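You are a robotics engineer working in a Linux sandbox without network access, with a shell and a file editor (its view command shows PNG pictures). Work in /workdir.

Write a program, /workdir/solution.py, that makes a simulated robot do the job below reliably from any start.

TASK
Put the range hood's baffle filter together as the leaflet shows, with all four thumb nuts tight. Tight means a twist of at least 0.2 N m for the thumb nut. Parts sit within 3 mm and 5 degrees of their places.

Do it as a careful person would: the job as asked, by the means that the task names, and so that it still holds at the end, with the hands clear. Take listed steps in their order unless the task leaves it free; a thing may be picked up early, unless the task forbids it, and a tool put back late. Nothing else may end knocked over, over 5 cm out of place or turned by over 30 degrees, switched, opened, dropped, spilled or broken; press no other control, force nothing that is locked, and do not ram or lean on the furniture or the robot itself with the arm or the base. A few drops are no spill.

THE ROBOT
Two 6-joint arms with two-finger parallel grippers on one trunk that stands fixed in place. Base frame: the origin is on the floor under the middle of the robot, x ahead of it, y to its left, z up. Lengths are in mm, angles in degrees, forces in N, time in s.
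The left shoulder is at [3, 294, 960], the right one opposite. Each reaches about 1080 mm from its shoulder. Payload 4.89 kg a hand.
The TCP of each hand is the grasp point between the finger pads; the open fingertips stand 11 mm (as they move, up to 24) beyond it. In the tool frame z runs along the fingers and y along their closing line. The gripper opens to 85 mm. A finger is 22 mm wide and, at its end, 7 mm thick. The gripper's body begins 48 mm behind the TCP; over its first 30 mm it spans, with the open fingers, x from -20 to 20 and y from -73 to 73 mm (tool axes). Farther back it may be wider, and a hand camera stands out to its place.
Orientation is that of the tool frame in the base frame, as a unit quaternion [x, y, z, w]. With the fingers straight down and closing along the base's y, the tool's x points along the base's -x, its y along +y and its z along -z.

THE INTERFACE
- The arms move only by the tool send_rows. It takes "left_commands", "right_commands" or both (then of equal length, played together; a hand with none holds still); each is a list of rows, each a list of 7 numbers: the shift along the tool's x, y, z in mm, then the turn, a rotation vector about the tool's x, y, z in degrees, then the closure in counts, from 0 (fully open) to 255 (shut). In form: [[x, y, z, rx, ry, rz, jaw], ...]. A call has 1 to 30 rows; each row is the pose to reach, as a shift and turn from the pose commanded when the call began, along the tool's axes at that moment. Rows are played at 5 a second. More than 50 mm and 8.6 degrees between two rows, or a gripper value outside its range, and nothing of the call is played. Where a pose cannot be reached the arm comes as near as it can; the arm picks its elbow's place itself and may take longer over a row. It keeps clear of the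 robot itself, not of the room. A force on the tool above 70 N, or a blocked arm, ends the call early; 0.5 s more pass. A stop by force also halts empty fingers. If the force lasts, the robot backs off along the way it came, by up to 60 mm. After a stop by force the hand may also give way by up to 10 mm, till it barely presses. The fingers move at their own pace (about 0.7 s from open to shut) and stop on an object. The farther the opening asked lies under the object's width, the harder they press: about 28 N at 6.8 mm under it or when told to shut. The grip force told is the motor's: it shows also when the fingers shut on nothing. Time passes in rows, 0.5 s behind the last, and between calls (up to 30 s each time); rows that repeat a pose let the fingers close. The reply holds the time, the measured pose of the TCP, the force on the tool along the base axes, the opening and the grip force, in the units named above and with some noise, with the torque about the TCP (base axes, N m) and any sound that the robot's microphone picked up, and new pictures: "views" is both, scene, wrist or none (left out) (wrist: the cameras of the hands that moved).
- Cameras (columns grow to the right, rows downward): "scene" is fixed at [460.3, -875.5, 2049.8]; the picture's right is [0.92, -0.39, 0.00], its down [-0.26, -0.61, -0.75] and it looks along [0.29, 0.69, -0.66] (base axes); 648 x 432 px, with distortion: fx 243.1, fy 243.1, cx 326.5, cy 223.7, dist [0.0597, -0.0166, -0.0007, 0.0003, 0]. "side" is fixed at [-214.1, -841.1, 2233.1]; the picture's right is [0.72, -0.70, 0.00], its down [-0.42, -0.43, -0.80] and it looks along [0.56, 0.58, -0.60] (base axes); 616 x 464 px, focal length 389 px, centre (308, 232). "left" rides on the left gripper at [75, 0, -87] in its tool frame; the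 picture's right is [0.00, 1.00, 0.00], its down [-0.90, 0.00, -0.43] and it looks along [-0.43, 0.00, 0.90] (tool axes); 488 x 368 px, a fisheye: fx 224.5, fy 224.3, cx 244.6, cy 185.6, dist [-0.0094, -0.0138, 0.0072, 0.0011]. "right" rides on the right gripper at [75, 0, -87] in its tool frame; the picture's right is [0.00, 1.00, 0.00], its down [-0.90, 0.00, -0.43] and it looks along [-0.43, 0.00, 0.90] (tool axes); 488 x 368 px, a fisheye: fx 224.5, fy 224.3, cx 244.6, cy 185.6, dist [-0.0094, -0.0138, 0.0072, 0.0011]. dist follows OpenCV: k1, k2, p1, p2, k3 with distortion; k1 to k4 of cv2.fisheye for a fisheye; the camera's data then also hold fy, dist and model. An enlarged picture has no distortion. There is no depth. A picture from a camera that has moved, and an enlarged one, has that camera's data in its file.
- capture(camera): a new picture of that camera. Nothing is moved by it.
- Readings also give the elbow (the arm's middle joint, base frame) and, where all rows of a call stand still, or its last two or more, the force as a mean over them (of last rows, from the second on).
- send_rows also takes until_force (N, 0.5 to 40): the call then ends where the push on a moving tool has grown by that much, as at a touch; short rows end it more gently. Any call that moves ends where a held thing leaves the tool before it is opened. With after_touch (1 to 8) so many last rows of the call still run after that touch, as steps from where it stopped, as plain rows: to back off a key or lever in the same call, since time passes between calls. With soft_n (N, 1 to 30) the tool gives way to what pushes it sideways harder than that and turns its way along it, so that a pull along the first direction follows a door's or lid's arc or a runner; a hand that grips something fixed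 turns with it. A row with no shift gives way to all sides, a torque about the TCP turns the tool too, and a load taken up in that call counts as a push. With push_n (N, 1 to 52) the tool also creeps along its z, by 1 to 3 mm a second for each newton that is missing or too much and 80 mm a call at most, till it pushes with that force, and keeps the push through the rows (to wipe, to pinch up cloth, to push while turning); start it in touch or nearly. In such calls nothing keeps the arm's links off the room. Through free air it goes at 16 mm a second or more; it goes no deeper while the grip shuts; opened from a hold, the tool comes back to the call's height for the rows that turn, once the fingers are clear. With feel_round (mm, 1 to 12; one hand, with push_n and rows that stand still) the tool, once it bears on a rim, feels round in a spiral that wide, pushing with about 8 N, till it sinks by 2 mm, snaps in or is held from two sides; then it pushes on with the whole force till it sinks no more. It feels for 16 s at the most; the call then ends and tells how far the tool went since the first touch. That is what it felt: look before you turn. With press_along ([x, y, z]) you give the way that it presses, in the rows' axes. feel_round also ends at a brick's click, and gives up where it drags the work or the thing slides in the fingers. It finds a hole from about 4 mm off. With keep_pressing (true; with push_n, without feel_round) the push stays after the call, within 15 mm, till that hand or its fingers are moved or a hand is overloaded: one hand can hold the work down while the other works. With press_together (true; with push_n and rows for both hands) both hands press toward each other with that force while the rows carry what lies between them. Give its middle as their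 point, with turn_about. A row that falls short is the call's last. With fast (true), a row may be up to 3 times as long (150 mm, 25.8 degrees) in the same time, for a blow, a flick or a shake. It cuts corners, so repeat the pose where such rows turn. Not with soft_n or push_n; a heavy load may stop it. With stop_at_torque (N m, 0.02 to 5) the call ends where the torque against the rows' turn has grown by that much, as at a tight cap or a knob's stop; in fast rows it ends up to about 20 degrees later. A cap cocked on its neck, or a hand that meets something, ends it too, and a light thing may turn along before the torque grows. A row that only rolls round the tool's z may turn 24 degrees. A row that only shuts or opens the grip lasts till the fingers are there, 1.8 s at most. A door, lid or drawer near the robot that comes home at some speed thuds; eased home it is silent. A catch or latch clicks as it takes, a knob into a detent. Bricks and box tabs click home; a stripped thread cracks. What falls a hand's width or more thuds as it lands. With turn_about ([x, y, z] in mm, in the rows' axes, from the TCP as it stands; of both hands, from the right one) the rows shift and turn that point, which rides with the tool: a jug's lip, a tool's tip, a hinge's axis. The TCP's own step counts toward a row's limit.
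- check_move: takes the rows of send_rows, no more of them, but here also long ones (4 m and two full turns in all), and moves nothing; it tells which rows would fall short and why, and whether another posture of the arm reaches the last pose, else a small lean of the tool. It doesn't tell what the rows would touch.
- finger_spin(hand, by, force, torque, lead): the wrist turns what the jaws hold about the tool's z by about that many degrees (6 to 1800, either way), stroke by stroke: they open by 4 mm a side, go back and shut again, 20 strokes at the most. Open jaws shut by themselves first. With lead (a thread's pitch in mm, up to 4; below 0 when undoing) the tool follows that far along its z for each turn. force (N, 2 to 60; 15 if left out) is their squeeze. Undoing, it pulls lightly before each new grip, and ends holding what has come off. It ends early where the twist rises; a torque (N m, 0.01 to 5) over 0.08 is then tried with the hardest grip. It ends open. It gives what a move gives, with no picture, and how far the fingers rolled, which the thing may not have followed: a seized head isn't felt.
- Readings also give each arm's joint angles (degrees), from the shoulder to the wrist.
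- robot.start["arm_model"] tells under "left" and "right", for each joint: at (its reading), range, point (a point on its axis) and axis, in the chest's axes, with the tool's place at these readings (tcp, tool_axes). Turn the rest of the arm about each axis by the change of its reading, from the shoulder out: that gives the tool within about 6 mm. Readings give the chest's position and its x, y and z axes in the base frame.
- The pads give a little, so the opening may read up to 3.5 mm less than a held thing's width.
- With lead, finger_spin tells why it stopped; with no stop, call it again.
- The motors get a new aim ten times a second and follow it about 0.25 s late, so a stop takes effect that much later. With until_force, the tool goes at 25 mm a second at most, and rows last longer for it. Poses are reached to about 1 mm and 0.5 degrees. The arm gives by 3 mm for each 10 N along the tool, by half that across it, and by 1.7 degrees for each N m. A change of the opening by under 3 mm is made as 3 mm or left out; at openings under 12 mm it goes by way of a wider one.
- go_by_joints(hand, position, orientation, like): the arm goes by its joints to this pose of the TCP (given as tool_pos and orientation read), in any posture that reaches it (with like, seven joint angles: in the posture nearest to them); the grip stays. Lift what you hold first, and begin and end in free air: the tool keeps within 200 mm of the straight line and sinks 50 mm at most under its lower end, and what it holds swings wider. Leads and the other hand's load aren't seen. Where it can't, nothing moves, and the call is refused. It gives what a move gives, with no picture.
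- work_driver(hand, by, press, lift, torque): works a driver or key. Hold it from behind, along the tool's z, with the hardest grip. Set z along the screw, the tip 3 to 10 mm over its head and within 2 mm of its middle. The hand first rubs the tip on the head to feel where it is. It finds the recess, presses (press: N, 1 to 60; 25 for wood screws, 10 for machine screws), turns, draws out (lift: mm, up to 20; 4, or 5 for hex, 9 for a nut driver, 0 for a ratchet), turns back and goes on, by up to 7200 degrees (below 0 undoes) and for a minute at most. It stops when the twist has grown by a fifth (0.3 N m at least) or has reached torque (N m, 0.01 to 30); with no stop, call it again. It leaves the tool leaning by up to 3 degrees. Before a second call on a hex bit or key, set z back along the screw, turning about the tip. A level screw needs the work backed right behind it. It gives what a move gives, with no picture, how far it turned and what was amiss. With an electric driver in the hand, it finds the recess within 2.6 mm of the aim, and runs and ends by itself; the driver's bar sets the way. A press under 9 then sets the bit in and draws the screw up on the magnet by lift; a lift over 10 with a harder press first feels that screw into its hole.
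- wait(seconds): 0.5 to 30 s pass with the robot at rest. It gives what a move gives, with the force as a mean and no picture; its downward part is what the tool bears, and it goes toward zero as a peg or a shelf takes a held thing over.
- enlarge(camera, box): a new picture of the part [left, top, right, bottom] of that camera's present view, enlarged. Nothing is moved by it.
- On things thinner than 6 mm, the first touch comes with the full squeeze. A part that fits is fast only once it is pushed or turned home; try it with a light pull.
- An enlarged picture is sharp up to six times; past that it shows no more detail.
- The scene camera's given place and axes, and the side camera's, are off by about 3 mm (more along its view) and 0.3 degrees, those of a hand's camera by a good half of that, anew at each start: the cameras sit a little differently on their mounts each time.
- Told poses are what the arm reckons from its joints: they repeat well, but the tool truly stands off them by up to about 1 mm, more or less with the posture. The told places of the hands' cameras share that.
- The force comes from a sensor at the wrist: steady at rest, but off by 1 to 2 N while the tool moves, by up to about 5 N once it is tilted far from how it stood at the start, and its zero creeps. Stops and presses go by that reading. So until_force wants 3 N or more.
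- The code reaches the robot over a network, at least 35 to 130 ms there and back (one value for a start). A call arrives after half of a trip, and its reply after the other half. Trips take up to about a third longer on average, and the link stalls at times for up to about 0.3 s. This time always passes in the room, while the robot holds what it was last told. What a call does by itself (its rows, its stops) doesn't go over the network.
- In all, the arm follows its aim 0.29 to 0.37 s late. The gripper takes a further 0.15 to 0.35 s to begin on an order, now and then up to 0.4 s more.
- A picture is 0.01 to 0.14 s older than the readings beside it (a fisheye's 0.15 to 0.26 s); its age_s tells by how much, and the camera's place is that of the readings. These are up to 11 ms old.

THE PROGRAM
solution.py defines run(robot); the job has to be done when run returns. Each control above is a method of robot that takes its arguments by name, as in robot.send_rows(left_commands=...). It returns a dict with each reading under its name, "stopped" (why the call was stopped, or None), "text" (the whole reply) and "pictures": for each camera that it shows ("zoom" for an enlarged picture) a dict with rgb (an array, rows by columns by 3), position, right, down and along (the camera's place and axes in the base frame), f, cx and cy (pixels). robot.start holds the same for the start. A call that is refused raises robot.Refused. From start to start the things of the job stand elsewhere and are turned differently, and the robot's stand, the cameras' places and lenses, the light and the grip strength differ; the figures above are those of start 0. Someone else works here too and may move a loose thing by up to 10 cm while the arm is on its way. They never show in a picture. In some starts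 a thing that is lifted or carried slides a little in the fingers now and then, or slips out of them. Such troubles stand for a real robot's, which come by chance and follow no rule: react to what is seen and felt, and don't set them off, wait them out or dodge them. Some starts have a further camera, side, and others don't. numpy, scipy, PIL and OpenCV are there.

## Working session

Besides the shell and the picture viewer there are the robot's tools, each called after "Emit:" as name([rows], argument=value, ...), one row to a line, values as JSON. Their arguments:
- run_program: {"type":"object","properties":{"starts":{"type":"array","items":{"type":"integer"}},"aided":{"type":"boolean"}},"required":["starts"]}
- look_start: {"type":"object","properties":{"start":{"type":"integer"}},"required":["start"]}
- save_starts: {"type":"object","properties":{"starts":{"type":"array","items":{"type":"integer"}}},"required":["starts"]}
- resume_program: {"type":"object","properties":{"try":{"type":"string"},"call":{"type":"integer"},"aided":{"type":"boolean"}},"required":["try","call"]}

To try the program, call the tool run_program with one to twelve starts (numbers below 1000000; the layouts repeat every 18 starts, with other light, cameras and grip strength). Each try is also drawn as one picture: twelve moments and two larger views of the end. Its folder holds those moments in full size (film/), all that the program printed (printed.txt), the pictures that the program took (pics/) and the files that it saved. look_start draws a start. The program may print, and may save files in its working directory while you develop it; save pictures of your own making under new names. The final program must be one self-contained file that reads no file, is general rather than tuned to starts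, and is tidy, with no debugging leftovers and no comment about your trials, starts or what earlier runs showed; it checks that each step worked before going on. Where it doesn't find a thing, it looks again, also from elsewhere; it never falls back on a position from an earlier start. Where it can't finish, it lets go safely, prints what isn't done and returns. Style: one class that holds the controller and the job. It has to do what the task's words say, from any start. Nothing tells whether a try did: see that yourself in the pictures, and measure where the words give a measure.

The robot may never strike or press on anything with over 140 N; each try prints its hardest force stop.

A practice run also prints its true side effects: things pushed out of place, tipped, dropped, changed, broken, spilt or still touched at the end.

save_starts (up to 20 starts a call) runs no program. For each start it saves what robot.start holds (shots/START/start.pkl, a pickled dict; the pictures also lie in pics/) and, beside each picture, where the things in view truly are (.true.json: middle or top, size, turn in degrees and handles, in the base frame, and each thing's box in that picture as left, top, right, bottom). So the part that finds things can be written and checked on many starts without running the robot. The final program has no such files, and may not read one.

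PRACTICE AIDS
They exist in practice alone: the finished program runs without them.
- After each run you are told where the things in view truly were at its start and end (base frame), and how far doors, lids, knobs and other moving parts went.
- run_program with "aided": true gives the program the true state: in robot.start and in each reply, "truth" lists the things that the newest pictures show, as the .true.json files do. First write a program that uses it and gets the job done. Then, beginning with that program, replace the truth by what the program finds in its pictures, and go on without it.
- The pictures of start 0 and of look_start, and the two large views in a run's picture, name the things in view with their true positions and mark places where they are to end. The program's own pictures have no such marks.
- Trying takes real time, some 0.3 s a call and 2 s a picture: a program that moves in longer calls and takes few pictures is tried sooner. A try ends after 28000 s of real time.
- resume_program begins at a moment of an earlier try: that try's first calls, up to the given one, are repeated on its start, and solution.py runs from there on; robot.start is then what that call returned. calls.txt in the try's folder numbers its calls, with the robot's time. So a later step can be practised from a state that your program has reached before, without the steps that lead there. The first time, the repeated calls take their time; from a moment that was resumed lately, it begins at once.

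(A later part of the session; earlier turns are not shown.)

```bash
cd /workdir && cat core.py
```

```text
import itertools

import cv2
import numpy as np
from scipy.optimize import least_squares
from scipy.spatial.transform import Rotation

# ---------------------------------------------------------------- poses

UP = np.array([0.0, 0.0, 1.0])


def pose(place=(0, 0, 0), turn=None):
    """A 4 x 4 pose from a place and a rotation matrix."""
    result = np.eye(4)
    result[:3, 3] = place
    if turn is not None:
        result[:3, :3] = turn
    return result


def rotation(vector):
    """The matrix of a rotation vector in degrees."""
    return cv2.Rodrigues(np.radians(np.asarray(vector, float)))[0]


def moved(where, step):
    """The pose shifted by step[:3] and turned by step[3:], in its own axes."""
    return where @ pose(step[:3], rotation(step[3:]))


def step_between(start, end):
    """The step with which moved() leads from one pose to the other."""
    change = np.linalg.inv(start) @ end
    return np.r_[change[:3, 3], Rotation.from_matrix(change[:3, :3]).as_rotvec(degrees=True)]


def level(x, y, z, yaw=0.0):
    """The pose of a thing that lies flat."""
    return pose((x, y, z), rotation([0, 0, yaw]))


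def yaw_of(where):
    """The heading of a thing or a tool, told from its y axis."""
    return np.degrees(np.arctan2(-where[0, 1], where[1, 1]))


def wrapped(angle, period=360):
    return (angle + period / 2) % period - period / 2


def apply(where, points):
    return np.asarray(points, float) @ where[:3, :3].T + where[:3, 3]


def raised(where, height):
    return pose((0, 0, height)) @ where


def apart(a, b):
    """The level distance between two poses."""
    return np.linalg.norm(a[:2, 3] - b[:2, 3])


def downward(x, y, z, yaw=0.0, pitch=0.0):
    """A tool pose with the fingers down. At yaw 0 the camera is on the robot's side; pitch swings the tips away from it."""
    return level(x, y, z, yaw) @ pose(turn=rotation([0, 180 - pitch, 0]))


def stance_of(tool):
    """The five numbers from which downward() makes this tool pose."""
    return np.r_[tool[:3, 3], yaw_of(tool), np.degrees(np.arcsin(-tool[2, 0]))]


# ---------------------------------------------------------------- the robot

ARM_BASE = {"left": np.array([60.0, 420.0, 960.0]), "right": np.array([60.0, -420.0, 960.0])}
ARM_LENGTH, ARM_OFFSET, WRIST_LINK, WRIST_TO_TCP = 817.0, 134.0, 100.0, 242.0
WIDE_OPEN = 85.0
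RIB_SETBACK = 6.5  # the fingers are thin for this far from their tips; behind that each has a rib on its back


def reaches(hand, tool, stretch=0.987):
    """Whether the arm gets the tool there within that share of its length, and with its wrist's roll well in range."""
    wrist = tool[:3, 3] - WRIST_TO_TCP * tool[:3, 2] - ARM_BASE[hand]
    aside = np.arcsin(min(1.0, ARM_OFFSET / np.hypot(*wrist[:2])))
    heading = np.arctan2(wrist[1], wrist[0]) + (aside if hand == "left" else -aside)
    across = np.array([-np.sin(heading), np.cos(heading), 0])
    link = np.cross(tool[:3, 2], across)
    forearm_end = wrist - across * (wrist @ across) - WRIST_LINK * link / np.linalg.norm(link)
    return np.linalg.norm(forearm_end) <= stretch * ARM_LENGTH and abs(wrapped(yaw_of(tool) - np.degrees(heading))) < 125


def drawn_in(hand, tool):
    """The tool pose, drawn toward the arm's base as far as it takes to be reached."""
    way = (ARM_BASE[hand] - tool[:3, 3]) * (1, 1, 0)
    nearer = (pose(way / np.linalg.norm(way) * distance) @ tool for distance in range(0, 300, 2))
    return next((where for where in nearer if reaches(hand, where)), tool)


def fingertip(opening):
    """How far the fingertips stand beyond the TCP at this opening."""
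    return np.interp(opening, [0, 25, 36, 48, 58, 72, 85], [24.2, 23.8, 22.9, 21.2, 19.2, 15.5, 11.0])


def hand_boxes(opening):
    """Boxes round the fingers, their links and the gripper's body, in the tool frame."""
    half, tip = opening / 2, fingertip(opening)
    one_side = np.array([[(-11.5, half - 0.5, tip - 39), (11.5, half + 7.5, tip + 0.5)],
                         [(-8, half + 6, tip - 45), (8, half + 14.5, tip - RIB_SETBACK)],
                         [(-20, half / 2 + 4, -90), (20, half + 35, tip - 42)],
                         [(-40, 0, -140), (24, 42, -52)]])
    return np.sort(np.vstack([one_side, one_side * (1, -1, 1)]), axis=1)


def box_points(boxes, count=3):
    """A grid of points through each of the boxes."""
    shares = np.array(list(itertools.product(np.linspace(0, 1, count), repeat=3)))
    return np.vstack([low + shares * (high - low) for low, high in np.asarray(boxes, float)])


def hand_points(opening):
    """Points all over the hand, its camera included, in the tool frame."""
    return box_points([*hand_boxes(opening), [(24, -22, -110), (95, 22, -70)]])


# ---------------------------------------------------------------- the parts
# Each part's origin is the middle of its underside. Troughs, covers and bars are long in x; the frame is long in y.


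def line(a, b, weight=1.0, spacing=2.5):
    """Samples of a straight edge. Columns: point, tangent, the way it has to face to be seen, weight."""
    a, b = np.array(a, float), np.array(b, float)
    length = np.linalg.norm(b - a)
    count = max(2, int(length / spacing))
    shares = ((np.arange(count) + 0.5) / count)[:, None]
    return np.hstack([a + shares * (b - a), np.tile(np.r_[(b - a) / length, UP, weight], (count, 1))])


def ring(x, y, z, radius, count, foot=False):
    """Samples of a level circle; the foot of a cylinder shows on its near side only."""
    angle = (np.arange(count) + 0.5) * 2 * np.pi / count
    out = np.stack([np.cos(angle), np.sin(angle), 0 * angle], 1)
    facing = out if foot else np.tile(UP, (count, 1))
    return np.hstack([(x, y, z) + radius * out, np.cross(UP, out), facing, np.ones((count, 1))])


def plain_end(x, half_width, z):
    """Samples just inside a part's end, where its face is plain: contrast there speaks against a fit."""
    return np.vstack([line((x - inset, 0, z), (x - inset, half_width, z), -2.5) for inset in np.arange(2, 9, 1.2)])


def mirrored(size, edges, boxes):
    """A whole shape from the edges and the solid boxes of its quarter at positive x and y."""
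    edges, boxes = np.vstack(edges), np.array(boxes, float)
    signs = [np.array([sx, sy, 1.0]) for sx in (1, -1) for sy in (1, -1)]
    return {"size": np.array(size, float),
            "edges": np.vstack([edges * np.r_[sign, sign, sign, 1] for sign in signs]),
            "boxes": np.unique(np.sort(np.vstack([boxes * sign for sign in signs]), axis=1), axis=0)}


FLOOR, CROSSPIECE, DIVIDER, RIM, STUD_TIP = 5.0, 12.0, 25.0, 27.0, 46.0

SHAPES = {
    "frame": mirrored(
        (160, 268, RIM),
        [line((80.1, 0, RIM), (80.1, 134, RIM), 0.5), line((80, 0, -1), (80, 134, -1), 0.3), line((76.1, 0, RIM), (76.1, 114, RIM), 0.5),
         line((44.1, 0, FLOOR - 0.3), (44.1, 124, FLOOR - 0.3)), line((52.1, 114, RIM), (52.1, 134, RIM)),
         line((52, 113.8, RIM), (76, 113.8, RIM)), line((52, 134.2, RIM), (80, 134.2, RIM)), ring(68.2, 123, STUD_TIP, 2, 10),
         *(line((0, y, CROSSPIECE - 0.3), (44, y, CROSSPIECE - 0.3)) for y in (124.5, 134.2)),
         *(line((55, y + side, DIVIDER), (76, y + side, DIVIDER)) for y in (23, 69) for side in (-2.6, 2.6))],
        [[(76.1, -134, 0), (80, 134, RIM)], [(44.1, -134, 0), (76.1, 134, FLOOR - 0.3)], [(52.1, 114, 0), (76.1, 134, RIM)],
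         [(-44, 124.5, 0), (44, 134, CROSSPIECE - 0.3)], [(65, 120, 0), (71, 126, STUD_TIP)],
         *([(46, y - 2.5, 0), (76, y + 2.5, DIVIDER)] for y in (23, 69))]),
    "trough": mirrored(
        (150, 36, 15),
        [line((0, 18, 15), (75, 18, 15)), line((0, 16.2, 15), (75, 16.2, 15)), line((0, 18, 0), (75, 18, 0), 0.5),
         line((75.2, 0, 1.8), (75.2, 16, 1.8), 2, 1.5), plain_end(75, 12, 1.8)],
        [[(-75, 16.2, 0), (75, 18, 15)], [(-75, -18, 0), (75, 18, 1.8)]]),
    "cover": mirrored(
        (150, 36, 15),
        [line((0, 18, 15), (75, 18, 15)), line((0, 18, 0), (75, 18, 0), 0.5), line((75, 0, 15), (75, 17, 15), 1, 1.5),
         ring(51, 0, 15, 3.2, 12)[:6], plain_end(75, 12, 15)],
        [[(-75, -18, 0), (75, 18, 15)]]),
    "bar": mirrored(
        (268, 16, 9),
        [*(line((0, 8, z), (134, 8, z)) for z in (0, 9)), *(line((134, 0, z), (134, 8, z), 2, 1.5) for z in (0, 9)),
         ring(123, 0, 9, 3.7, 16)[:8]],
        [[(-134, -8, 0), (134, 8, 9)]]),
    "nut": mirrored(
        (27, 27, 15),
        [ring(0, 0, 15, 13.4, 48)[:12], ring(0, 0, 0, 13.4, 48, foot=True)[:12], ring(0, 0, 15, 3.3, 16)[:4]],
        [[(-9.5, -9.5, 0), (9.5, 9.5, 15)]]),
}

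# The leaflet's steps in their order: each part's kind and its seat in the frame.
STEPS = ([("trough", level(0, y, FLOOR)) for y in (-92, -46, 0, 46, 92)]
         + [("cover", level(0, y, RIM - 15)) for y in (69, 23, -23, -69)]
         + [("bar", level(x, 0, RIM, 90)) for x in (-68, 68)]
         + [("nut", level(x, y, RIM + 9)) for x, y in ((68, 123), (-68, -123), (-68, 123), (68, -123))])


def footprint(kind, where, margin=0.0):
    """The corners of a part's outline on the table."""
    half = SHAPES[kind]["size"] / 2 + margin
    return apply(where, half * [(1, 1, 0), (1, -1, 0), (-1, -1, 0), (-1, 1, 0)])[:, :2].astype(np.float32)


def overlap(a, b):
    """How much of the smaller of two outlines lies within the other."""
    return cv2.intersectConvexConvex(a, b)[0] / min(cv2.contourArea(a), cv2.contourArea(b))


# ---------------------------------------------------------------- pictures


def make_view(picture, tool, opening, mount):
    """What is needed of a hand camera's picture; mount corrects the camera's told pose."""
    axes = Rotation.from_matrix(np.stack([picture["right"], picture["down"], picture["along"]], 1)).as_matrix()
    told = pose(picture["position"], axes)
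    return {"rgb": cv2.GaussianBlur(np.asarray(picture["rgb"], np.float32), (0, 0), 0.7),
            "told": told, "camera": told @ mount, "tool": tool, "opening": opening,
            "focal": np.array([picture["f"], picture.get("fy", picture["f"])]),
            "centre": np.array([picture["cx"], picture["cy"]]) - 0.6,
            "dist": np.array(picture["dist"]) if picture.get("model") == "fisheye" else None}


def project(view, points):
    """The pixels of base-frame points."""
    local = (points - view["camera"][:3, 3]) @ view["camera"][:3, :3]
    if view["dist"] is None:
        flat = local[..., :2] / np.maximum(local[..., 2:], 1e-3)
    else:
        radius = np.hypot(local[..., 0], local[..., 1]) + 1e-9
        angle = np.arctan2(radius, local[..., 2])
        bent = angle * np.polyval(np.r_[view["dist"][::-1], 1], angle ** 2)
        flat = local[..., :2] * (bent / radius)[..., None]
    return flat * view["focal"] + view["centre"]


def in_picture(view, pixels, margin):
    height, width = view["rgb"].shape[:2]
    inside = np.all((pixels > margin) & (pixels < np.array([width, height]) - 1 - margin), axis=-1)
    if view["dist"] is not None:
        inside &= np.linalg.norm(pixels - view["centre"], axis=-1) < width / 2 - 5 - margin
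    return inside


def in_sight(view, points, solids=(), margin=1):
    """Which points the picture shows, past the hand and the solids (pairs of kind and pose)."""
    seen = in_picture(view, project(view, points), margin)
    for boxes, where in [(hand_boxes(view["opening"]), view["tool"])] + [(SHAPES[kind]["boxes"], at) for kind, at in solids]:
        back = np.linalg.inv(where)
        eye = apply(back, view["camera"][:3, 3])
        rays = apply(back, points) - eye
        scale = 1 / np.where(np.abs(rays) < 1e-9, 1e-9, rays)
        for low, high in boxes:
            a, b = (low + 0.25 - eye) * scale, (high - 0.25 - eye) * scale
            enter, leave = np.minimum(a, b).max(-1), np.maximum(a, b).min(-1)
            seen &= ~((enter < leave) & (enter < 1) & (leave > 0))
    return seen


def sample(view, pixels):
    """The colours at a two-dimensional array of pixels."""
    pixels = pixels.astype(np.float32)
    return cv2.remap(view["rgb"], pixels[..., 0], pixels[..., 1], cv2.INTER_LINEAR, borderMode=cv2.BORDER_REPLICATE)


# ---------------------------------------------------------------- laying a shape on a picture's edges

PROFILE_STEP = 0.5


def edge_profiles(view, kind, where, solids, reach, plain=False):
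    """For each visible edge sample, the picture's contrast along the edge's normal, reach mm to either side."""
    edges = SHAPES[kind]["edges"]
    points = apply(where, edges[:, :3])
    to_eye = view["camera"][:3, 3] - points
    seen = (np.sum(edges[:, 6:9] @ where[:3, :3].T * to_eye, 1) > 0) & ((edges[:, 9] > 0) | plain)
    seen &= in_sight(view, points, [(kind, where), *solids], margin=4)
    if seen.sum() < 8:
        return None
    edges, points = edges[seen], points[seen]
    pixels = project(view, points)
    along = project(view, points + 0.5 * edges[:, 3:6] @ where[:3, :3].T) - pixels
    along /= np.linalg.norm(along, axis=1, keepdims=True) + 1e-9
    normal = along[:, ::-1] * (1, -1)
    slope = np.stack([np.sum((project(view, apply(moved(where, step), edges[:, :3])) - pixels) * normal, 1) / 0.05
                      for step in 0.05 * np.eye(6)], 1)
    per_mm = view["focal"][0] / np.linalg.norm(to_eye[seen], axis=1)
    count = int(np.ceil((reach * per_mm.max() + 3) / PROFILE_STEP))
    offsets = np.arange(-count - 1, count + 2) * PROFILE_STEP
    grid = pixels[:, None] + offsets[None, :, None] * normal[:, None]
    colours = np.mean([sample(view, grid + shift * (per_mm[:, None] * along)[:, None])
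                       for shift in (-0.6, -0.3, 0, 0.3, 0.6)], axis=0)
    change = (colours[:, 2:] - colours[:, :-2]) / (2 * PROFILE_STEP)
    contrast = np.hypot(change.mean(2), change[..., 0] - change[..., 2]) / (colours.mean((1, 2))[:, None] + 30)
    contrast *= in_picture(view, grid[:, 1:-1], 1)
    return {"points": edges[:, :3], "weight": edges[:, 9], "pixels": pixels, "normal": normal, "slope": slope,
            "per_mm": per_mm, "offsets": offsets[1:-1], "contrast": contrast,
            "index": np.flatnonzero(seen),  #DEV
            }


def strength(contrast):
    return contrast / (contrast + 0.05)


def best_step(profile, steps, blur):
    """Of the trial steps, the one that lays the most edge samples on contrast."""
    score = strength(profile["contrast"]).astype(np.float32)
    score = cv2.GaussianBlur(score, (0, 1), max(blur * np.median(profile["per_mm"]), 0.4) / PROFILE_STEP)
    index = np.rint((steps @ profile["slope"].T - profile["offsets"][0]) / PROFILE_STEP).astype(int)
    index = np.clip(index, 0, score.shape[1] - 1)
    return steps[np.argmax(score[np.arange(len(score)), index] @ profile["weight"])]


def nearest_edges(profile, expected, gate):
    """For each sample, the offset and the strength of the best contrast peak near the expected offset."""
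    contrast, offsets = profile["contrast"], profile["offsets"]
    before, here, after = contrast[:, :-2], contrast[:, 1:-1], contrast[:, 2:]
    peak = (here >= before) & (here > after)
    at = offsets[1:-1] + PROFILE_STEP * 0.5 * (before - after) / np.minimum(before - 2 * here + after, -1e-9)
    score = np.where(peak, strength(here) * np.exp(-0.5 * ((at - expected[:, None]) / gate[:, None]) ** 2), 0)
    rows, best = np.arange(len(score)), score.argmax(1)
    return np.where(score[rows, best] > 1e-4, at[rows, best], expected), score[rows, best]


def fit(view, kind, guess, search, give, solids=()):
    """Lay a part's shape on the picture's edges.

    search tells how far from the guess to look, and give how freely the last fit may yield: both for the
    shifts along and the turns about the part's own axes. The quality is 0 where too little is in view.
    """
    unseen = {"pose": guess, "quality": 0.0}
    where, search = guess, np.array(search, float)
    while (reach := search[:3].max()) > 0.7:
        sweep = np.radians(search[3:].max()) * SHAPES[kind]["size"].max() / 2
        profile = edge_profiles(view, kind, where, solids, 1.5 * reach + sweep, plain=True)
        if profile is None:
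            return unseen
        steps = np.stack(np.meshgrid(*(np.linspace(-far, far, 13 if far else 1) for far in search)), -1).reshape(-1, 6)
        where = moved(where, best_step(profile, steps, reach / 8))
        search = search / 3.5
    prior = 1 / np.array(give, float) ** 2
    for gates in ((1.0, 0.7, 0.5), (0.5, 0.35, 0.3, 0.3)):
        profile = edge_profiles(view, kind, where, solids, 2.5)
        if profile is None:
            return unseen
        so_far, step, slope = step_between(guess, where), np.zeros(6), profile["slope"]
        for gate in gates:
            found, score = nearest_edges(profile, slope @ step, np.hypot(gate * profile["per_mm"], 0.6))
            weight = profile["weight"] * score / (0.25 * np.hypot(profile["per_mm"], 2.5)) ** 2
            step = np.linalg.solve(slope.T @ (slope * weight[:, None]) + np.diag(prior), slope.T @ (weight * found) - prior * so_far)
        where = moved(where, step)
    return {"pose": where, "quality": np.average(score, weights=profile["weight"]), "points": profile["points"],
            "pixels": profile["pixels"] + found[:, None] * profile["normal"], "normal": profile["normal"], "weight": weight,
            "index": profile["index"], "score": score,  #DEV
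            }


def fit_lying(view, kind, guess, reach, solids=(), sink=0.3):
    """Fit a part that lies flat, within reach mm of the guess and about sink mm of its height."""
    swing = 0 if kind == "nut" else min(reach / 2, 4)
    return fit(view, kind, guess, (reach, reach, 0, 0, 0, swing), (20, 20, sink, 0.1, 0.1, 10), solids)


# ---------------------------------------------------------------- finding things from above

CELL = 2.0


def top_view(view, height, solids=()):
    """The picture laid flat at this height: where each cell lies, if it is seen, and how unlike the wood and how dark it is."""
    eye = view["camera"][:3, 3]
    span = min(1.5 * (eye[2] - height), 420)
    offsets = np.arange(-span, span, CELL)
    points = np.stack(np.meshgrid(eye[0] + offsets, eye[1] + offsets, height), -1)[:, :, 0]
    seen = in_sight(view, points, solids)
    colour = sample(view, project(view, points)) + 4
    warmth = (colour[..., 0] - colour[..., 2]) / (colour[..., 0] + colour[..., 2])
    light = colour.mean(2)
    wood = seen & (warmth >= np.percentile(warmth[seen], 70))
    wood &= light >= np.percentile(light[wood], 20)
    return {"points": points, "seen": seen,
            "foreign": np.clip((0.85 - warmth / np.median(warmth[wood])) / 0.35, 0, 1),
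            "gaudy": warmth > 1.3 * np.median(warmth[wood]),
            "dark": np.clip((0.68 - light / np.median(light[wood])) / 0.2, 0, 1)}


# Outlines seen from above: the least score, the boxes (x from, x to, y from, y to) that show the thing, and those that show wood.
OUTLINES = {
    "channel": (0.68, [(-72, 72, -15, 15)], [(-70, 70, 23, 29), (-70, 70, -29, -23), (81, 89, -14, 14), (-89, -81, -14, 14)]),
    "bar": (0.72, [(-131, 131, -5, 5)], [(-130, 130, 13, 19), (-130, 130, -19, -13), (139, 149, -6, 6), (-149, -139, -6, 6)]),
    "frame": (0.5, [(52, 76, -130, 130), (-76, -52, -130, 130), (-40, 40, 127, 132), (-40, 40, -132, -127)],
              [(88, 96, -130, 130), (-96, -88, -130, 130), (-76, 76, 142, 150), (-76, 76, -150, -142)]),
}


def box_means(image, box):
    """For every cell, the image's mean over a box placed relative to that cell."""
    x0, x1, y0, y1 = np.rint(np.array(box) / CELL).astype(int)
    means = cv2.blur(image, (x1 - x0 + 1, y1 - y0 + 1), anchor=(0, 0))
    return cv2.warpAffine(means, np.float32([[1, 0, -x0], [0, 1, -y0]]), image.shape[::-1], borderValue=0.5)


def peaks(score, least):
    """The cells where the score is at least so high, and higher than all round."""
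    return zip(*np.nonzero((score >= least) & (score >= cv2.dilate(score, np.ones((13, 13), np.uint8)))))


def find_outlines(flat, names):
    """Places where the named outlines stand out from the wood, as (score, name, x, y, yaw)."""
    image = np.where(flat["seen"], flat["foreign"], 0.5).astype(np.float32)
    pad = image.shape[0] // 5
    image = cv2.copyMakeBorder(image, pad, pad, pad, pad, cv2.BORDER_CONSTANT, value=0.5)
    size = image.shape[::-1]
    best = {name: np.full(image.shape, -1, np.float32) for name in names}
    best_yaw = {name: np.zeros(image.shape) for name in names}
    for yaw in np.arange(-90, 90, 2.5):
        turn = cv2.getRotationMatrix2D((size[0] / 2, size[1] / 2), yaw, 1)
        turned = cv2.warpAffine(image, turn, size, borderValue=0.5)
        for name in names:
            thing, wood = (sum(box_means(turned, box) for box in boxes) / len(boxes) for boxes in OUTLINES[name][1:])
            score = cv2.warpAffine(thing - wood, turn, size, flags=cv2.INTER_LINEAR | cv2.WARP_INVERSE_MAP)
            best_yaw[name][score > best[name]] = yaw
            best[name] = np.maximum(best[name], score)
    left, top = flat["points"][0, 0, :2] - pad * CELL
    return [(best[name][row, column], name, left + column * CELL, top + row * CELL, best_yaw[name][row, column])
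            for name in names for row, column in peaks(best[name], OUTLINES[name][0])]


def find_discs(flat):
    """Places of dark grey discs of a nut's size, as (score, name, x, y, yaw)."""
    disc = np.where(flat["seen"], flat["foreign"] * (0.3 + 0.7 * flat["dark"]), 0.4).astype(np.float32)
    around = np.where(flat["seen"], flat["foreign"], 0.3).astype(np.float32)
    radius = np.hypot(*np.mgrid[-12:13, -12:13]) * CELL
    inner, outer = (radius > 7) & (radius <= 12.5), (radius >= 18) & (radius <= 23)
    score = cv2.filter2D(disc, -1, inner / inner.sum()) - 2 * cv2.filter2D(around, -1, outer / outer.sum())
    return [(score[cell], "nut", *flat["points"][cell][:2], 0.0) for cell in peaks(score, 0.35)]


def shows_holes(view, where):
    """Whether a channel lying there has a cover's holes on top; None where their places are out of sight."""
    contrasts = []
    for x in (-51, 51):
        points = apply(where, np.vstack([ring(x, 0, 15, radius, 12)[:, :3] for radius in (1.2, 7)]))
        if in_sight(view, points).all():
            light = sample(view, project(view, points)[None])[0].mean(1)
            contrasts.append(1 - light[:12].mean() / np.median(light[12:]))
    return np.mean(contrasts) > 0.09 if contrasts else None
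```

```bash
cd /workdir && wc job.py && sed -n 1,420p job.py
```

```text
  491  3043 27667 job.py
# ---------------------------------------------------------------- the job

USUAL_TABLE = 740.0
CARRY = 62.0  # a carried part's underside, over the table
HOVER = 125.0  # the TCP over the table, for a close look
SQUEEZE = 8.0  # how far under a part's width the jaws are told to go
TIP_CLEARANCE = {"trough": 6.0, "cover": 6.0, "bar": 1.8, "nut": 3.5}  # the fingertips over the held part's underside
ENTRY = {"trough": 36.0, "cover": 36.0, "bar": 52.0, "nut": 52.0}  # a part's underside over the table while it is lined up
PARKED = {"left": downward(450, 350, 1050), "right": downward(520, -480, 1030)}
LOOKOUTS = [("right", downward(780, -180, 1000, 0, 5)), ("right", downward(780, -480, 1000, 0, 5)),
            ("right", downward(900, -480, 960, 0, 15)), ("left", downward(760, 110, 1000, 0, 5)),
            ("left", downward(840, 110, 980, 0, 20))]
MORE_LOOKOUTS = [("right", downward(640, y, 980)) for y in (-600, -350, -100, 120)] + [("right", downward(850, -300, 960, 0, 12))]
MAP_CORNER, MAP_CELLS = np.array([300.0, -950.0]), (800, 520)
CLUTTER_HEIGHT = 150.0


def map_cells(points):
    """The columns and rows of the table's map at these points."""
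    return np.clip(np.rint((points[..., :2] - MAP_CORNER) / CELL), 0, np.array(MAP_CELLS[::-1]) - 1).astype(np.int32)


def grip_on(kind, offset=0.0, pitch=0.0, skew=0.0):
    """A tool pose that holds a part across its width, in the part's frame: offset mm from its middle, toward the camera."""
    lean = np.sin(np.radians(pitch))
    tips = downward(11 * lean - offset, 0, TIP_CLEARANCE[kind] + 9 * abs(lean), skew, pitch)
    return moved(tips, (0, 0, -fingertip(SHAPES[kind]["size"][1]), 0, 0, 0))


def seating_grips(kind):
    """The (offset, pitch) with which a part can be put on its seat."""
    if kind == "nut":
        return [(0, 0)]
    if kind == "bar":
        return [(46, 0)]
    return list(itertools.product((0, 22), (0, 6, 12)))


class FilterAssembly:
    """Finds the baffle filter's parts with the hand cameras and puts them together, step by step."""

    def __init__(self, robot):
        self.robot = robot
        self.reply = robot.start
        self.aim = {hand: self.tool(hand) for hand in ARM_BASE}
        self.opening = {hand: WIDE_OPEN for hand in ARM_BASE}
        self.mount = {hand: np.eye(4) for hand in ARM_BASE}
        self.table = USUAL_TABLE
        self.frame = None
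        self.loose = []
        self.seated = []
        self.bare = np.zeros(MAP_CELLS, np.uint8)
        self.work_area = None

    # ------------------------------------------------------------ moving

    def tool(self, hand):
        return pose(self.reply[f"{hand}_tool_pos"], Rotation.from_quat(self.reply[f"{hand}_orientation"]).as_matrix())

    def width(self, hand):
        return self.reply[f"{hand}_gripper_width"]

    def move(self, hand, *targets, opening=None, pace=40.0, hold=0, **options):
        """Take the tool along straight lines through the targets, pace mm a row. Tells whether nothing stopped it."""
        if opening is not None:
            self.opening[hand] = float(np.clip(opening, 0, WIDE_OPEN))
        stances = [stance_of(self.aim[hand])]
        for target in targets:
            change = stance_of(target) - stances[-1]
            count = int(np.ceil(max(np.linalg.norm(change[:3]) / pace, np.linalg.norm(change[3:]) / 7.5)))
            stances += list(stances[-1] + change * np.linspace(0, 1, count + 1)[1:, None])
        path = [downward(*stance) for stance in stances[1:] + stances[-1:] * max(hold, len(stances) == 1)]
        counts = 3 * (WIDE_OPEN - self.opening[hand])
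        pieces = np.array_split(path, int(np.ceil(len(path) / 30)))
        for piece in pieces:
            rows = [[*map(float, step_between(self.aim[hand], where)), round(counts)] for where in piece]
            shown = {} if piece is pieces[-1] else {"views": "none"}
            self.reply = self.robot.send_rows(**{f"{hand}_commands": rows, **options, **shown})
            miss = step_between(piece[-1], self.tool(hand))
            log('  move', hand, stance_of(piece[-1]).round(1), 'miss', miss.round(2), 'F', self.reply[hand + '_contact_force'], 'T', self.reply[hand + '_torque'], 'w', self.width(hand), self.reply[hand + '_gripper_force'], self.reply['stopped'], self.reply['clock'], sounds(self.reply))  #DEV
            if self.reply["stopped"] or np.linalg.norm(miss[:3]) > 5:
                self.aim[hand] = self.tool(hand)
                return False
            self.aim[hand] = moved(piece[-1], 0.2 * miss)
        return True

    def set_jaws(self, hand, opening):
        self.move(hand, opening=opening, hold=3)

    def rise(self, hand, height, **options):
        """Go straight up until the TCP is that high over the table, drawing in where the arm's reach asks for it."""
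        above = raised(self.aim[hand], max(0.0, self.table + height - self.aim[hand][2, 3]))
        return self.move(hand, drawn_in(hand, above), **options)

    def travel(self, hand, target, **options):
        """Go to the target at the greater of both heights; long ways keep to the near side of the frame's middle."""
        other = "left" if hand == "right" else "right"
        if apart(self.aim[other], PARKED[other]) > 20:
            self.move(other, *self.way(other, PARKED[other]))
        return self.move(hand, *self.way(hand, target), **options)

    def way(self, hand, target):
        ends = [self.aim[hand].copy(), target.copy()]
        height = max(end[2, 3] for end in ends)
        for end in ends:
            end[2, 3] = height
            if self.frame is not None and apart(self.aim[hand], target) > 150:
                end[0, 3] = min(end[0, 3], self.frame[0, 3])
        lifted = raised(self.aim[hand], height - self.aim[hand][2, 3])
        return [drawn_in(hand, where) for where in [lifted, *ends, raised(target, height - target[2, 3])]] + [target]

    def lower(self, hand, target, pace=5.0, force=6.0):
        """Go to the target, but no farther than a touch. Tells how far over the target the tool ended."""
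        self.move(hand, target, pace=pace, until_force=force)
        return self.tool(hand)[2, 3] - target[2, 3]

    # ------------------------------------------------------------ looking

    def view(self, hand):
        """The picture of the last reply, or a new one."""
        if hand not in (self.reply.get("pictures") or {}):
            self.move(hand, hold=2, views="wrist")
        view = make_view(self.reply["pictures"][hand], self.tool(hand), self.width(hand), self.mount[hand])
        keep_view(self, view, self.reply["pictures"][hand])  #DEV
        return view

    def look_from(self, hand, where, **options):
        self.travel(hand, drawn_in(hand, where), hold=2, views="wrist", **options)
        return self.view(hand)

    def fitted(self):
        """The seated parts, as pairs of kind and pose."""
        return [(kind, self.frame @ seat) for kind, seat in self.seated]

    def adopt_frame(self, where):
        self.frame = level(*where[:2, 3], self.table, wrapped(yaw_of(where), 180))

    def follow_frame(self, view, held=(), reach=5.0):
        """Refine the frame's pose. Tells whether the frame is still about where it was."""
        solids = [*self.fitted(), *held]
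        found = fit_lying(view, "frame", self.frame, reach, solids)
        if held and np.all(np.abs(step_between(self.frame, found["pose"])[[0, 1, 5]]) < (2, 2, 0.8)):
            log('  frame free', round(found['quality'], 2), step_between(self.frame, found['pose']).round(2))  #DEV
            found = fit(view, "frame", self.frame, (1.5, 1.5, 0, 0, 0, 0), (2, 2, 0.3, 0.03, 0.03, 0.02), solids)
        log('  frame', round(found['quality'], 2), step_between(self.frame, found['pose']).round(2), fits=[found])  #DEV
        if found["quality"] > 0.4:
            self.adopt_frame(found["pose"])
        return found["quality"] > 0.4

    def take_stock(self, view, held=()):
        """Bring the frame's place, the list of loose parts and the map of the table up to date with a picture."""
        flat = top_view(view, self.table + 12, held)
        outlines = sorted(find_outlines(flat, OUTLINES) + find_discs(flat), reverse=True)
        for score, _, x, y, yaw in [outline for outline in outlines if outline[1] == "frame"][:1]:
            guess = level(x, y, self.table, yaw)
            if self.frame is None or apart(guess, self.frame) > 12 or abs(wrapped(yaw - yaw_of(self.frame), 180)) > 5:
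                found = fit_lying(view, "frame", guess, 8, held, sink=2)
                log('  frame outline', round(score, 2), round(found['quality'], 2), show(found['pose']), fits=[found])  #DEV
                if found["quality"] > 0.4 and score > 0.6:
                    self.adopt_frame(found["pose"])
        taken = [] if self.frame is None else [footprint("frame", self.frame)]
        self.loose = [part for part in self.loose if not self.shows_wood(view, flat, part)]
        for outline in outlines:
            part = None if outline[1] == "frame" else self.identify(view, outline, taken, held)
            if part:
                taken.append(footprint(part["kind"], part["pose"]))
                rivals = [old for old in self.loose if overlap(footprint(old["kind"], old["pose"]), taken[-1]) > 0.3]
                if all(part["score"] > old["score"] - 0.12 for old in rivals):
                    self.loose = [old for old in self.loose if not any(old is rival for rival in rivals)] + [part]
        self.map_table(view, held)

    def identify(self, view, outline, taken, held):
        """The part that an outline belongs to, if any."""
        score, kind, x, y, yaw = outline
        guess = level(x, y, self.table, yaw)
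        if any(overlap(footprint("cover" if kind == "channel" else kind, guess), other) > 0.3 for other in taken):
            return None
        if kind == "channel":
            holes = shows_holes(view, fit_lying(view, "cover", guess, 7, held, sink=2)["pose"])
            if holes is None:
                return None
            kind = "cover" if holes else "trough"
        found = fit_lying(view, kind, guess, 7, held, sink=2)
        log('  seen', kind, round(score, 2), round(found['quality'], 2), show(found['pose']), fits=[found])  #DEV
        if found["quality"] < 0.3:
            return None
        return {"kind": kind, "pose": level(*found["pose"][:2, 3], self.table, yaw_of(found["pose"])), "score": score, "view": view}

    def shows_wood(self, view, flat, part):
        """Whether the picture shows bare table where the part was."""
        half = SHAPES[part["kind"]]["size"] * (0.35, 0.2, 0)
        points = apply(part["pose"], box_points([(-half, half)], 7))
        column, row = np.rint((points[:, :2] - flat["points"][0, 0, :2]) / CELL).astype(int).T
        inside = (np.minimum(column, row) >= 0) & (np.maximum(column, row) < len(flat["seen"]))
        cells = row[inside], column[inside]
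        return np.sum(flat["seen"][cells] & (flat["foreign"][cells] < 0.2)) > 0.4 * len(points)

    def map_table(self, view, held):
        """Mark the table as bare where the picture shows wood or one of the filter's own parts."""
        flat = top_view(view, self.table, held)
        column, row = map_cells(flat["points"][flat["seen"] & (flat["foreign"] < 0.3) & ~flat["gaudy"]]).T
        self.bare[row, column] = 1
        for part in self.loose:
            cv2.fillConvexPoly(self.bare, map_cells(footprint(part["kind"], part["pose"], 8)), 1)
        if self.frame is not None:
            cv2.fillConvexPoly(self.bare, map_cells(footprint("frame", self.frame, 12)), 1)

    def survey(self, lookouts, until=lambda: False):
        """Look over the table from these places, or until what is sought has been found."""
        for hand, where in lookouts:
            if until():
                return
            self.take_stock(self.look_from(hand, where, opening=WIDE_OPEN))

    # ------------------------------------------------------------ getting ready

    def prepare(self):
        """Find everything, feel the table's height and learn how the right hand's camera sits."""
        self.survey(LOOKOUTS)
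        self.survey(MORE_LOOKOUTS, until=lambda: self.frame is not None)
        if self.frame is None:
            raise RuntimeError("the frame was not found")
        outlines = [footprint(part["kind"], part["pose"]) for part in self.loose if part["score"] > 0.7]
        self.work_area = cv2.convexHull(np.vstack([footprint("frame", self.frame), *outlines]))
        if not any(self.feel_table() and self.calibrate() for _ in range(4)):
            raise RuntimeError("the frame could not be measured")

    def over_frame(self, turn=0.0, height=140.0):
        return downward(self.frame[0, 3] - 20, self.frame[1, 3], self.table + height, yaw_of(self.frame) + turn)

    def feel_table(self):
        """Touch the table through the empty frame."""
        self.take_stock(self.look_from("right", self.over_frame(), opening=WIDE_OPEN))
        spot = drawn_in("right", self.frame @ downward(0, -40, fingertip(0)))
        self.move("right", raised(spot, 60), opening=0, hold=3)
        if self.lower("right", raised(spot, 8)) < 1.5:
            self.lower("right", raised(spot, -12), pace=1.0, force=4)
        touched = self.reply["stopped"]
        height = self.tool("right")[2, 3] - fingertip(0)
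        log('table', height, self.reply['text'])  #DEV
        self.rise("right", 100)
        if not touched or abs(height - self.table) > 7:
            return False
        self.table = height
        for where in [self.frame] + [part["pose"] for part in self.loose]:
            where[2, 3] = height
        return True

    def calibrate(self):
        """Find the camera mount with which views of the frame, from different sides, agree."""
        views = [self.look_from("right", self.over_frame(turn, height), opening=WIDE_OPEN)
                 for turn, height in ((-70, 140), (70, 110), (0, 140), (0, 70))]
        state = np.zeros(9)

        def unpack(values):
            return moved(self.frame, (*values[:2], 0, 0, 0, values[2])), moved(np.eye(4), values[3:])

        def misses(values):
            frame, mount = unpack(values)
            across = [np.sum((project({**view, "camera": view["told"] @ mount}, apply(frame, found["points"])) - found["pixels"])
                             * found["normal"], 1) * np.sqrt(found["weight"]) for view, found in zip(views, fits)]
            return np.concatenate([*across, values[3:] / (2, 2, 2, 0.2, 0.2, 0.2)])

        for reach, sink in ((7, 4), (2, 1), (0.5, 0.3)):
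            frame, mount = unpack(state)
            fits = [fit_lying({**view, "camera": view["told"] @ mount}, "frame", frame, reach, sink=sink) for view in views]
            if min(found["quality"] for found in fits) < 0.3:
                return False
            state = least_squares(misses, state, loss="soft_l1", x_scale="jac", max_nfev=20).x
            log('calib', state.round(2), [round(found['quality'], 2) for found in fits], [step_between(frame, found['pose']).round(2)[[0, 1, 2, 5]] for found in fits])  #DEV
        if max(apart(found["pose"], frame) for found in fits) > 0.8:
            return False
        self.frame, self.mount["right"] = unpack(state)
        return True

    # ------------------------------------------------------------ choosing grips

    def height_maps(self, without=None):
        """How high things stand on the table, grown sideways by a tight and by a wide margin."""
        clutter = cv2.morphologyEx(1 - self.bare, cv2.MORPH_OPEN, np.ones((5, 5), np.uint8))
        heights = clutter.astype(np.float32) * CLUTTER_HEIGHT
        solids = [("frame", self.frame), *self.fitted(), *((part["kind"], part["pose"]) for part in self.loose if part is not without)]
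        tops = [apply(where, [(low[0], low[1], high[2]), (high[0], low[1], high[2]), high, (low[0], high[1], high[2])])
                for kind, where in solids for low, high in SHAPES[kind]["boxes"]]
        for top in sorted(tops, key=lambda corners: corners[:, 2].max()):
            cv2.fillConvexPoly(heights, map_cells(top), float(top[:, 2].max() - self.table))
        return [cv2.dilate(heights, cv2.getStructuringElement(cv2.MORPH_ELLIPSE, (size, size))) for size in (3, 13)]

    def crowding(self, maps, points):
        """A cost for how far these points reach into things on the table, or come close to them."""
        column, row = map_cells(points).T
        tight, wide = (np.clip(heights[row, column] - np.maximum(points[:, 2] - self.table, 0), 0, None) for heights in maps)
        return 10 * np.sum(np.minimum(tight / 5, 1)) + 0.3 * np.sum(np.minimum(wide / 5, 1))

    def seats_with(self, kind, seat, grip):
        """Whether the right hand reaches the seat with this grip."""
        return reaches("right", raised(self.frame @ seat, CARRY - seat[2, 3]) @ grip)

    def plan_pick(self, part, seat):
        """The best way to take a part: one that goes straight to the seat, or else one that brings it nearer."""
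        kind, (length, width, _) = part["kind"], SHAPES[part["kind"]]["size"]
        maps = self.height_maps(without=part)
        turns = range(0, 360, 15) if kind == "nut" else (0, 180)
        offsets = (0,) if kind == "nut" else (0, 22, 46, -22, -46, 58, -58)
        skews = (0,) if kind == "nut" else (0, 20, -20)
        plans = []
        for hand, turn, offset, pitch, skew in itertools.product(ARM_BASE, turns, offsets, range(0, 37, 3), skews):
            lying = moved(part["pose"], (0, 0, 0, 0, 0, turn))
            tool = lying @ grip_on(kind, offset, pitch, skew)
            if not reaches(hand, tool):
                continue
            grip = grip_on(kind, offset, pitch)
            direct = hand == "right" and not skew and (offset, pitch) in seating_grips(kind) and self.seats_with(kind, seat, grip)
            opening = width + (8 if not skew else 20)
            cost = (60 * (not direct) + pitch * (1.0 if hand == "right" else 1.5) + 0.2 * abs(offset) + 1.5 * abs(skew)
                    + 0.05 * abs(yaw_of(tool)) + self.crowding(maps, apply(tool, hand_points(opening))))
            plans.append({"cost": cost, "hand": hand, "part": part, "kind": kind, "tool": tool, "grip": grip,
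                          "opening": opening, "direct": direct,
                          "how": (turn, offset, pitch, skew),  #DEV
                          })
        return min(plans, key=lambda plan: plan["cost"], default=None)

    def plan_next(self, kind, seat):
        """The best pick among the loose parts of a kind; looks over the table again if none is known."""
        def known():
            return [part for part in self.loose if part["kind"] == kind]

        self.survey(sorted(LOOKOUTS + MORE_LOOKOUTS, key=lambda place: apart(place[1], self.aim["right"])), until=known)
        plans = [plan for plan in (self.plan_pick(part, seat) for part in known()) if plan]
        if not plans:
            raise RuntimeError(f"no {kind} was found within reach")
        return min(plans, key=lambda plan: plan["cost"] + 0.03 * apart(plan["tool"], self.frame) + 200 * max(0, 0.75 - plan["part"]["score"]))

    # ------------------------------------------------------------ taking and moving parts

    def holds(self, plan):
        return -5 < self.width(plan["hand"]) - SHAPES[plan["kind"]]["size"][1] < 3

    def carry_height(self, plan):
        return CARRY + plan["grip"][2, 3]

    def close_in(self, plan, seat):
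        """Look at the planned part from close above. Gives the plan made anew from that picture, if the part is still there."""
        hand, old = plan["hand"], plan["part"]
        x, y, _, yaw, pitch = stance_of(plan["tool"])
        back = 60 * np.tan(np.radians(pitch))
        view = self.look_from(hand, level(x, y, self.table, yaw) @ downward(-back, 0, HOVER, 0, pitch), opening=WIDE_OPEN)
        old["score"] = 0.5
        self.take_stock(view)
        self.loose = [part for part in self.loose if part is not old]
        for part in self.loose:
            if part["view"] is view and part["kind"] == old["kind"] and apart(part["pose"], old["pose"]) < 25:
                plan = self.plan_pick(part, seat)
                if plan and plan["hand"] == hand:
                    return plan
        return None

    def pick(self, plan):
        """Take the part and lift it. Tells whether the hand holds it."""
        hand, tool = plan["hand"], plan["tool"]
        log('pick', hand, plan['kind'], plan['how'], plan['direct'], round(plan['cost'], 1), show(plan['part']['pose']))  #DEV
        self.travel(hand, drawn_in(hand, raised(tool, 55)), opening=plan["opening"])
        self.move(hand, drawn_in(hand, raised(tool, 22)), pace=15)
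        if self.lower(hand, tool) < 2.5:
            self.set_jaws(hand, SHAPES[plan["kind"]]["size"][1] - SQUEEZE)
            if self.holds(plan):
                self.loose = [part for part in self.loose if part is not plan["part"]]
                self.rise(hand, self.carry_height(plan), pace=15)
                return self.holds(plan)
            self.set_jaws(hand, plan["opening"])
        self.rise(hand, HOVER)
        return False

    def find_in_hand(self, plan, view):
        """Correct the grip by the picture, as the part may have slid between the pads."""
        guess = view["tool"] @ np.linalg.inv(plan["grip"])
        found = fit(view, plan["kind"], guess, (7, 0, 4, 0, 8, 0), (5, 0.5, 3, 0.3, 5, 0.5))
        log('  held free', round(found['quality'], 2), step_between(guess, found['pose']).round(2))  #DEV
        unslid = fit(view, plan["kind"], guess, (2, 0, 0, 0, 0, 0), (5, 0.5, 0.05, 0.1, 0.03, 0.5))
        if unslid["quality"] > 0.9 * found["quality"] and np.all(np.abs(step_between(guess, found["pose"])[[0, 2, 4]]) < (3, 3, 1.5)):
            found = unslid
        log('  held', round(found['quality'], 2), round(unslid['quality'], 2), step_between(guess, found['pose']).round(2), fits=[found])  #DEV
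        if found["quality"] > 0.3:
            plan["grip"] = np.linalg.inv(found["pose"]) @ view["tool"]
        return found["quality"] > 0.3

    def free_spot(self, plan):
        """A clear place near the held part where it can be put down, and from which it can go straight to the frame."""
        hand, kind, grip = plan["hand"], plan["kind"], plan["grip"]
        maps, (length, width, height) = self.height_maps(), SHAPES[kind]["size"]
        regrip = grip_on(kind, *seating_grips(kind)[0])
        points = np.vstack([box_points([[(-length / 2, -width / 2, 0), (length / 2, width / 2, 0)]], 8),
                            *(apply(tool, hand_points(width + 14)) for tool in (grip, regrip))])
        here = self.aim[hand] @ np.linalg.inv(grip)
        (left, top), (right, bottom) = self.work_area.min((0, 1)), self.work_area.max((0, 1))
        spots = []
        for x, y, yaw in itertools.product(np.arange(left, right, 16), np.arange(top, bottom, 16), (0, 30, -30, 85, -85)):
            spot = level(x, y, self.table, yaw)
            inside = all(cv2.pointPolygonTest(self.work_area, tuple(map(float, corner)), True) > -5 for corner in footprint(kind, spot))
            if inside and reaches(hand, spot @ grip, 0.97) and reaches("right", spot @ regrip, 0.96):
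                cost = 3 * self.crowding(maps, apply(spot, points)) + 0.05 * apart(spot, here) + 0.05 * abs(yaw)
                spots.append((cost, len(spots), spot))
        log('spot', min(spots)[0], show(min(spots)[2]))  #DEV
        return min(spots)[2] if spots else None

    def put_down(self, plan):
        """Lay the held part on a free spot of the table."""
        hand, kind = plan["hand"], plan["kind"]
        spot = self.free_spot(plan)
        tool = spot @ plan["grip"]
        self.travel(hand, drawn_in(hand, raised(tool, CARRY)), pace=30)
        if self.holds(plan):
            self.move(hand, raised(tool, 22), pace=15)
            self.lower(hand, raised(tool, -2), pace=3, force=5)
            self.loose.append({"kind": kind, "pose": spot, "score": 0.8, "view": None})
        self.set_jaws(hand, SHAPES[kind]["size"][1] + 10)
        self.rise(hand, HOVER)

    # ------------------------------------------------------------ seating parts
```

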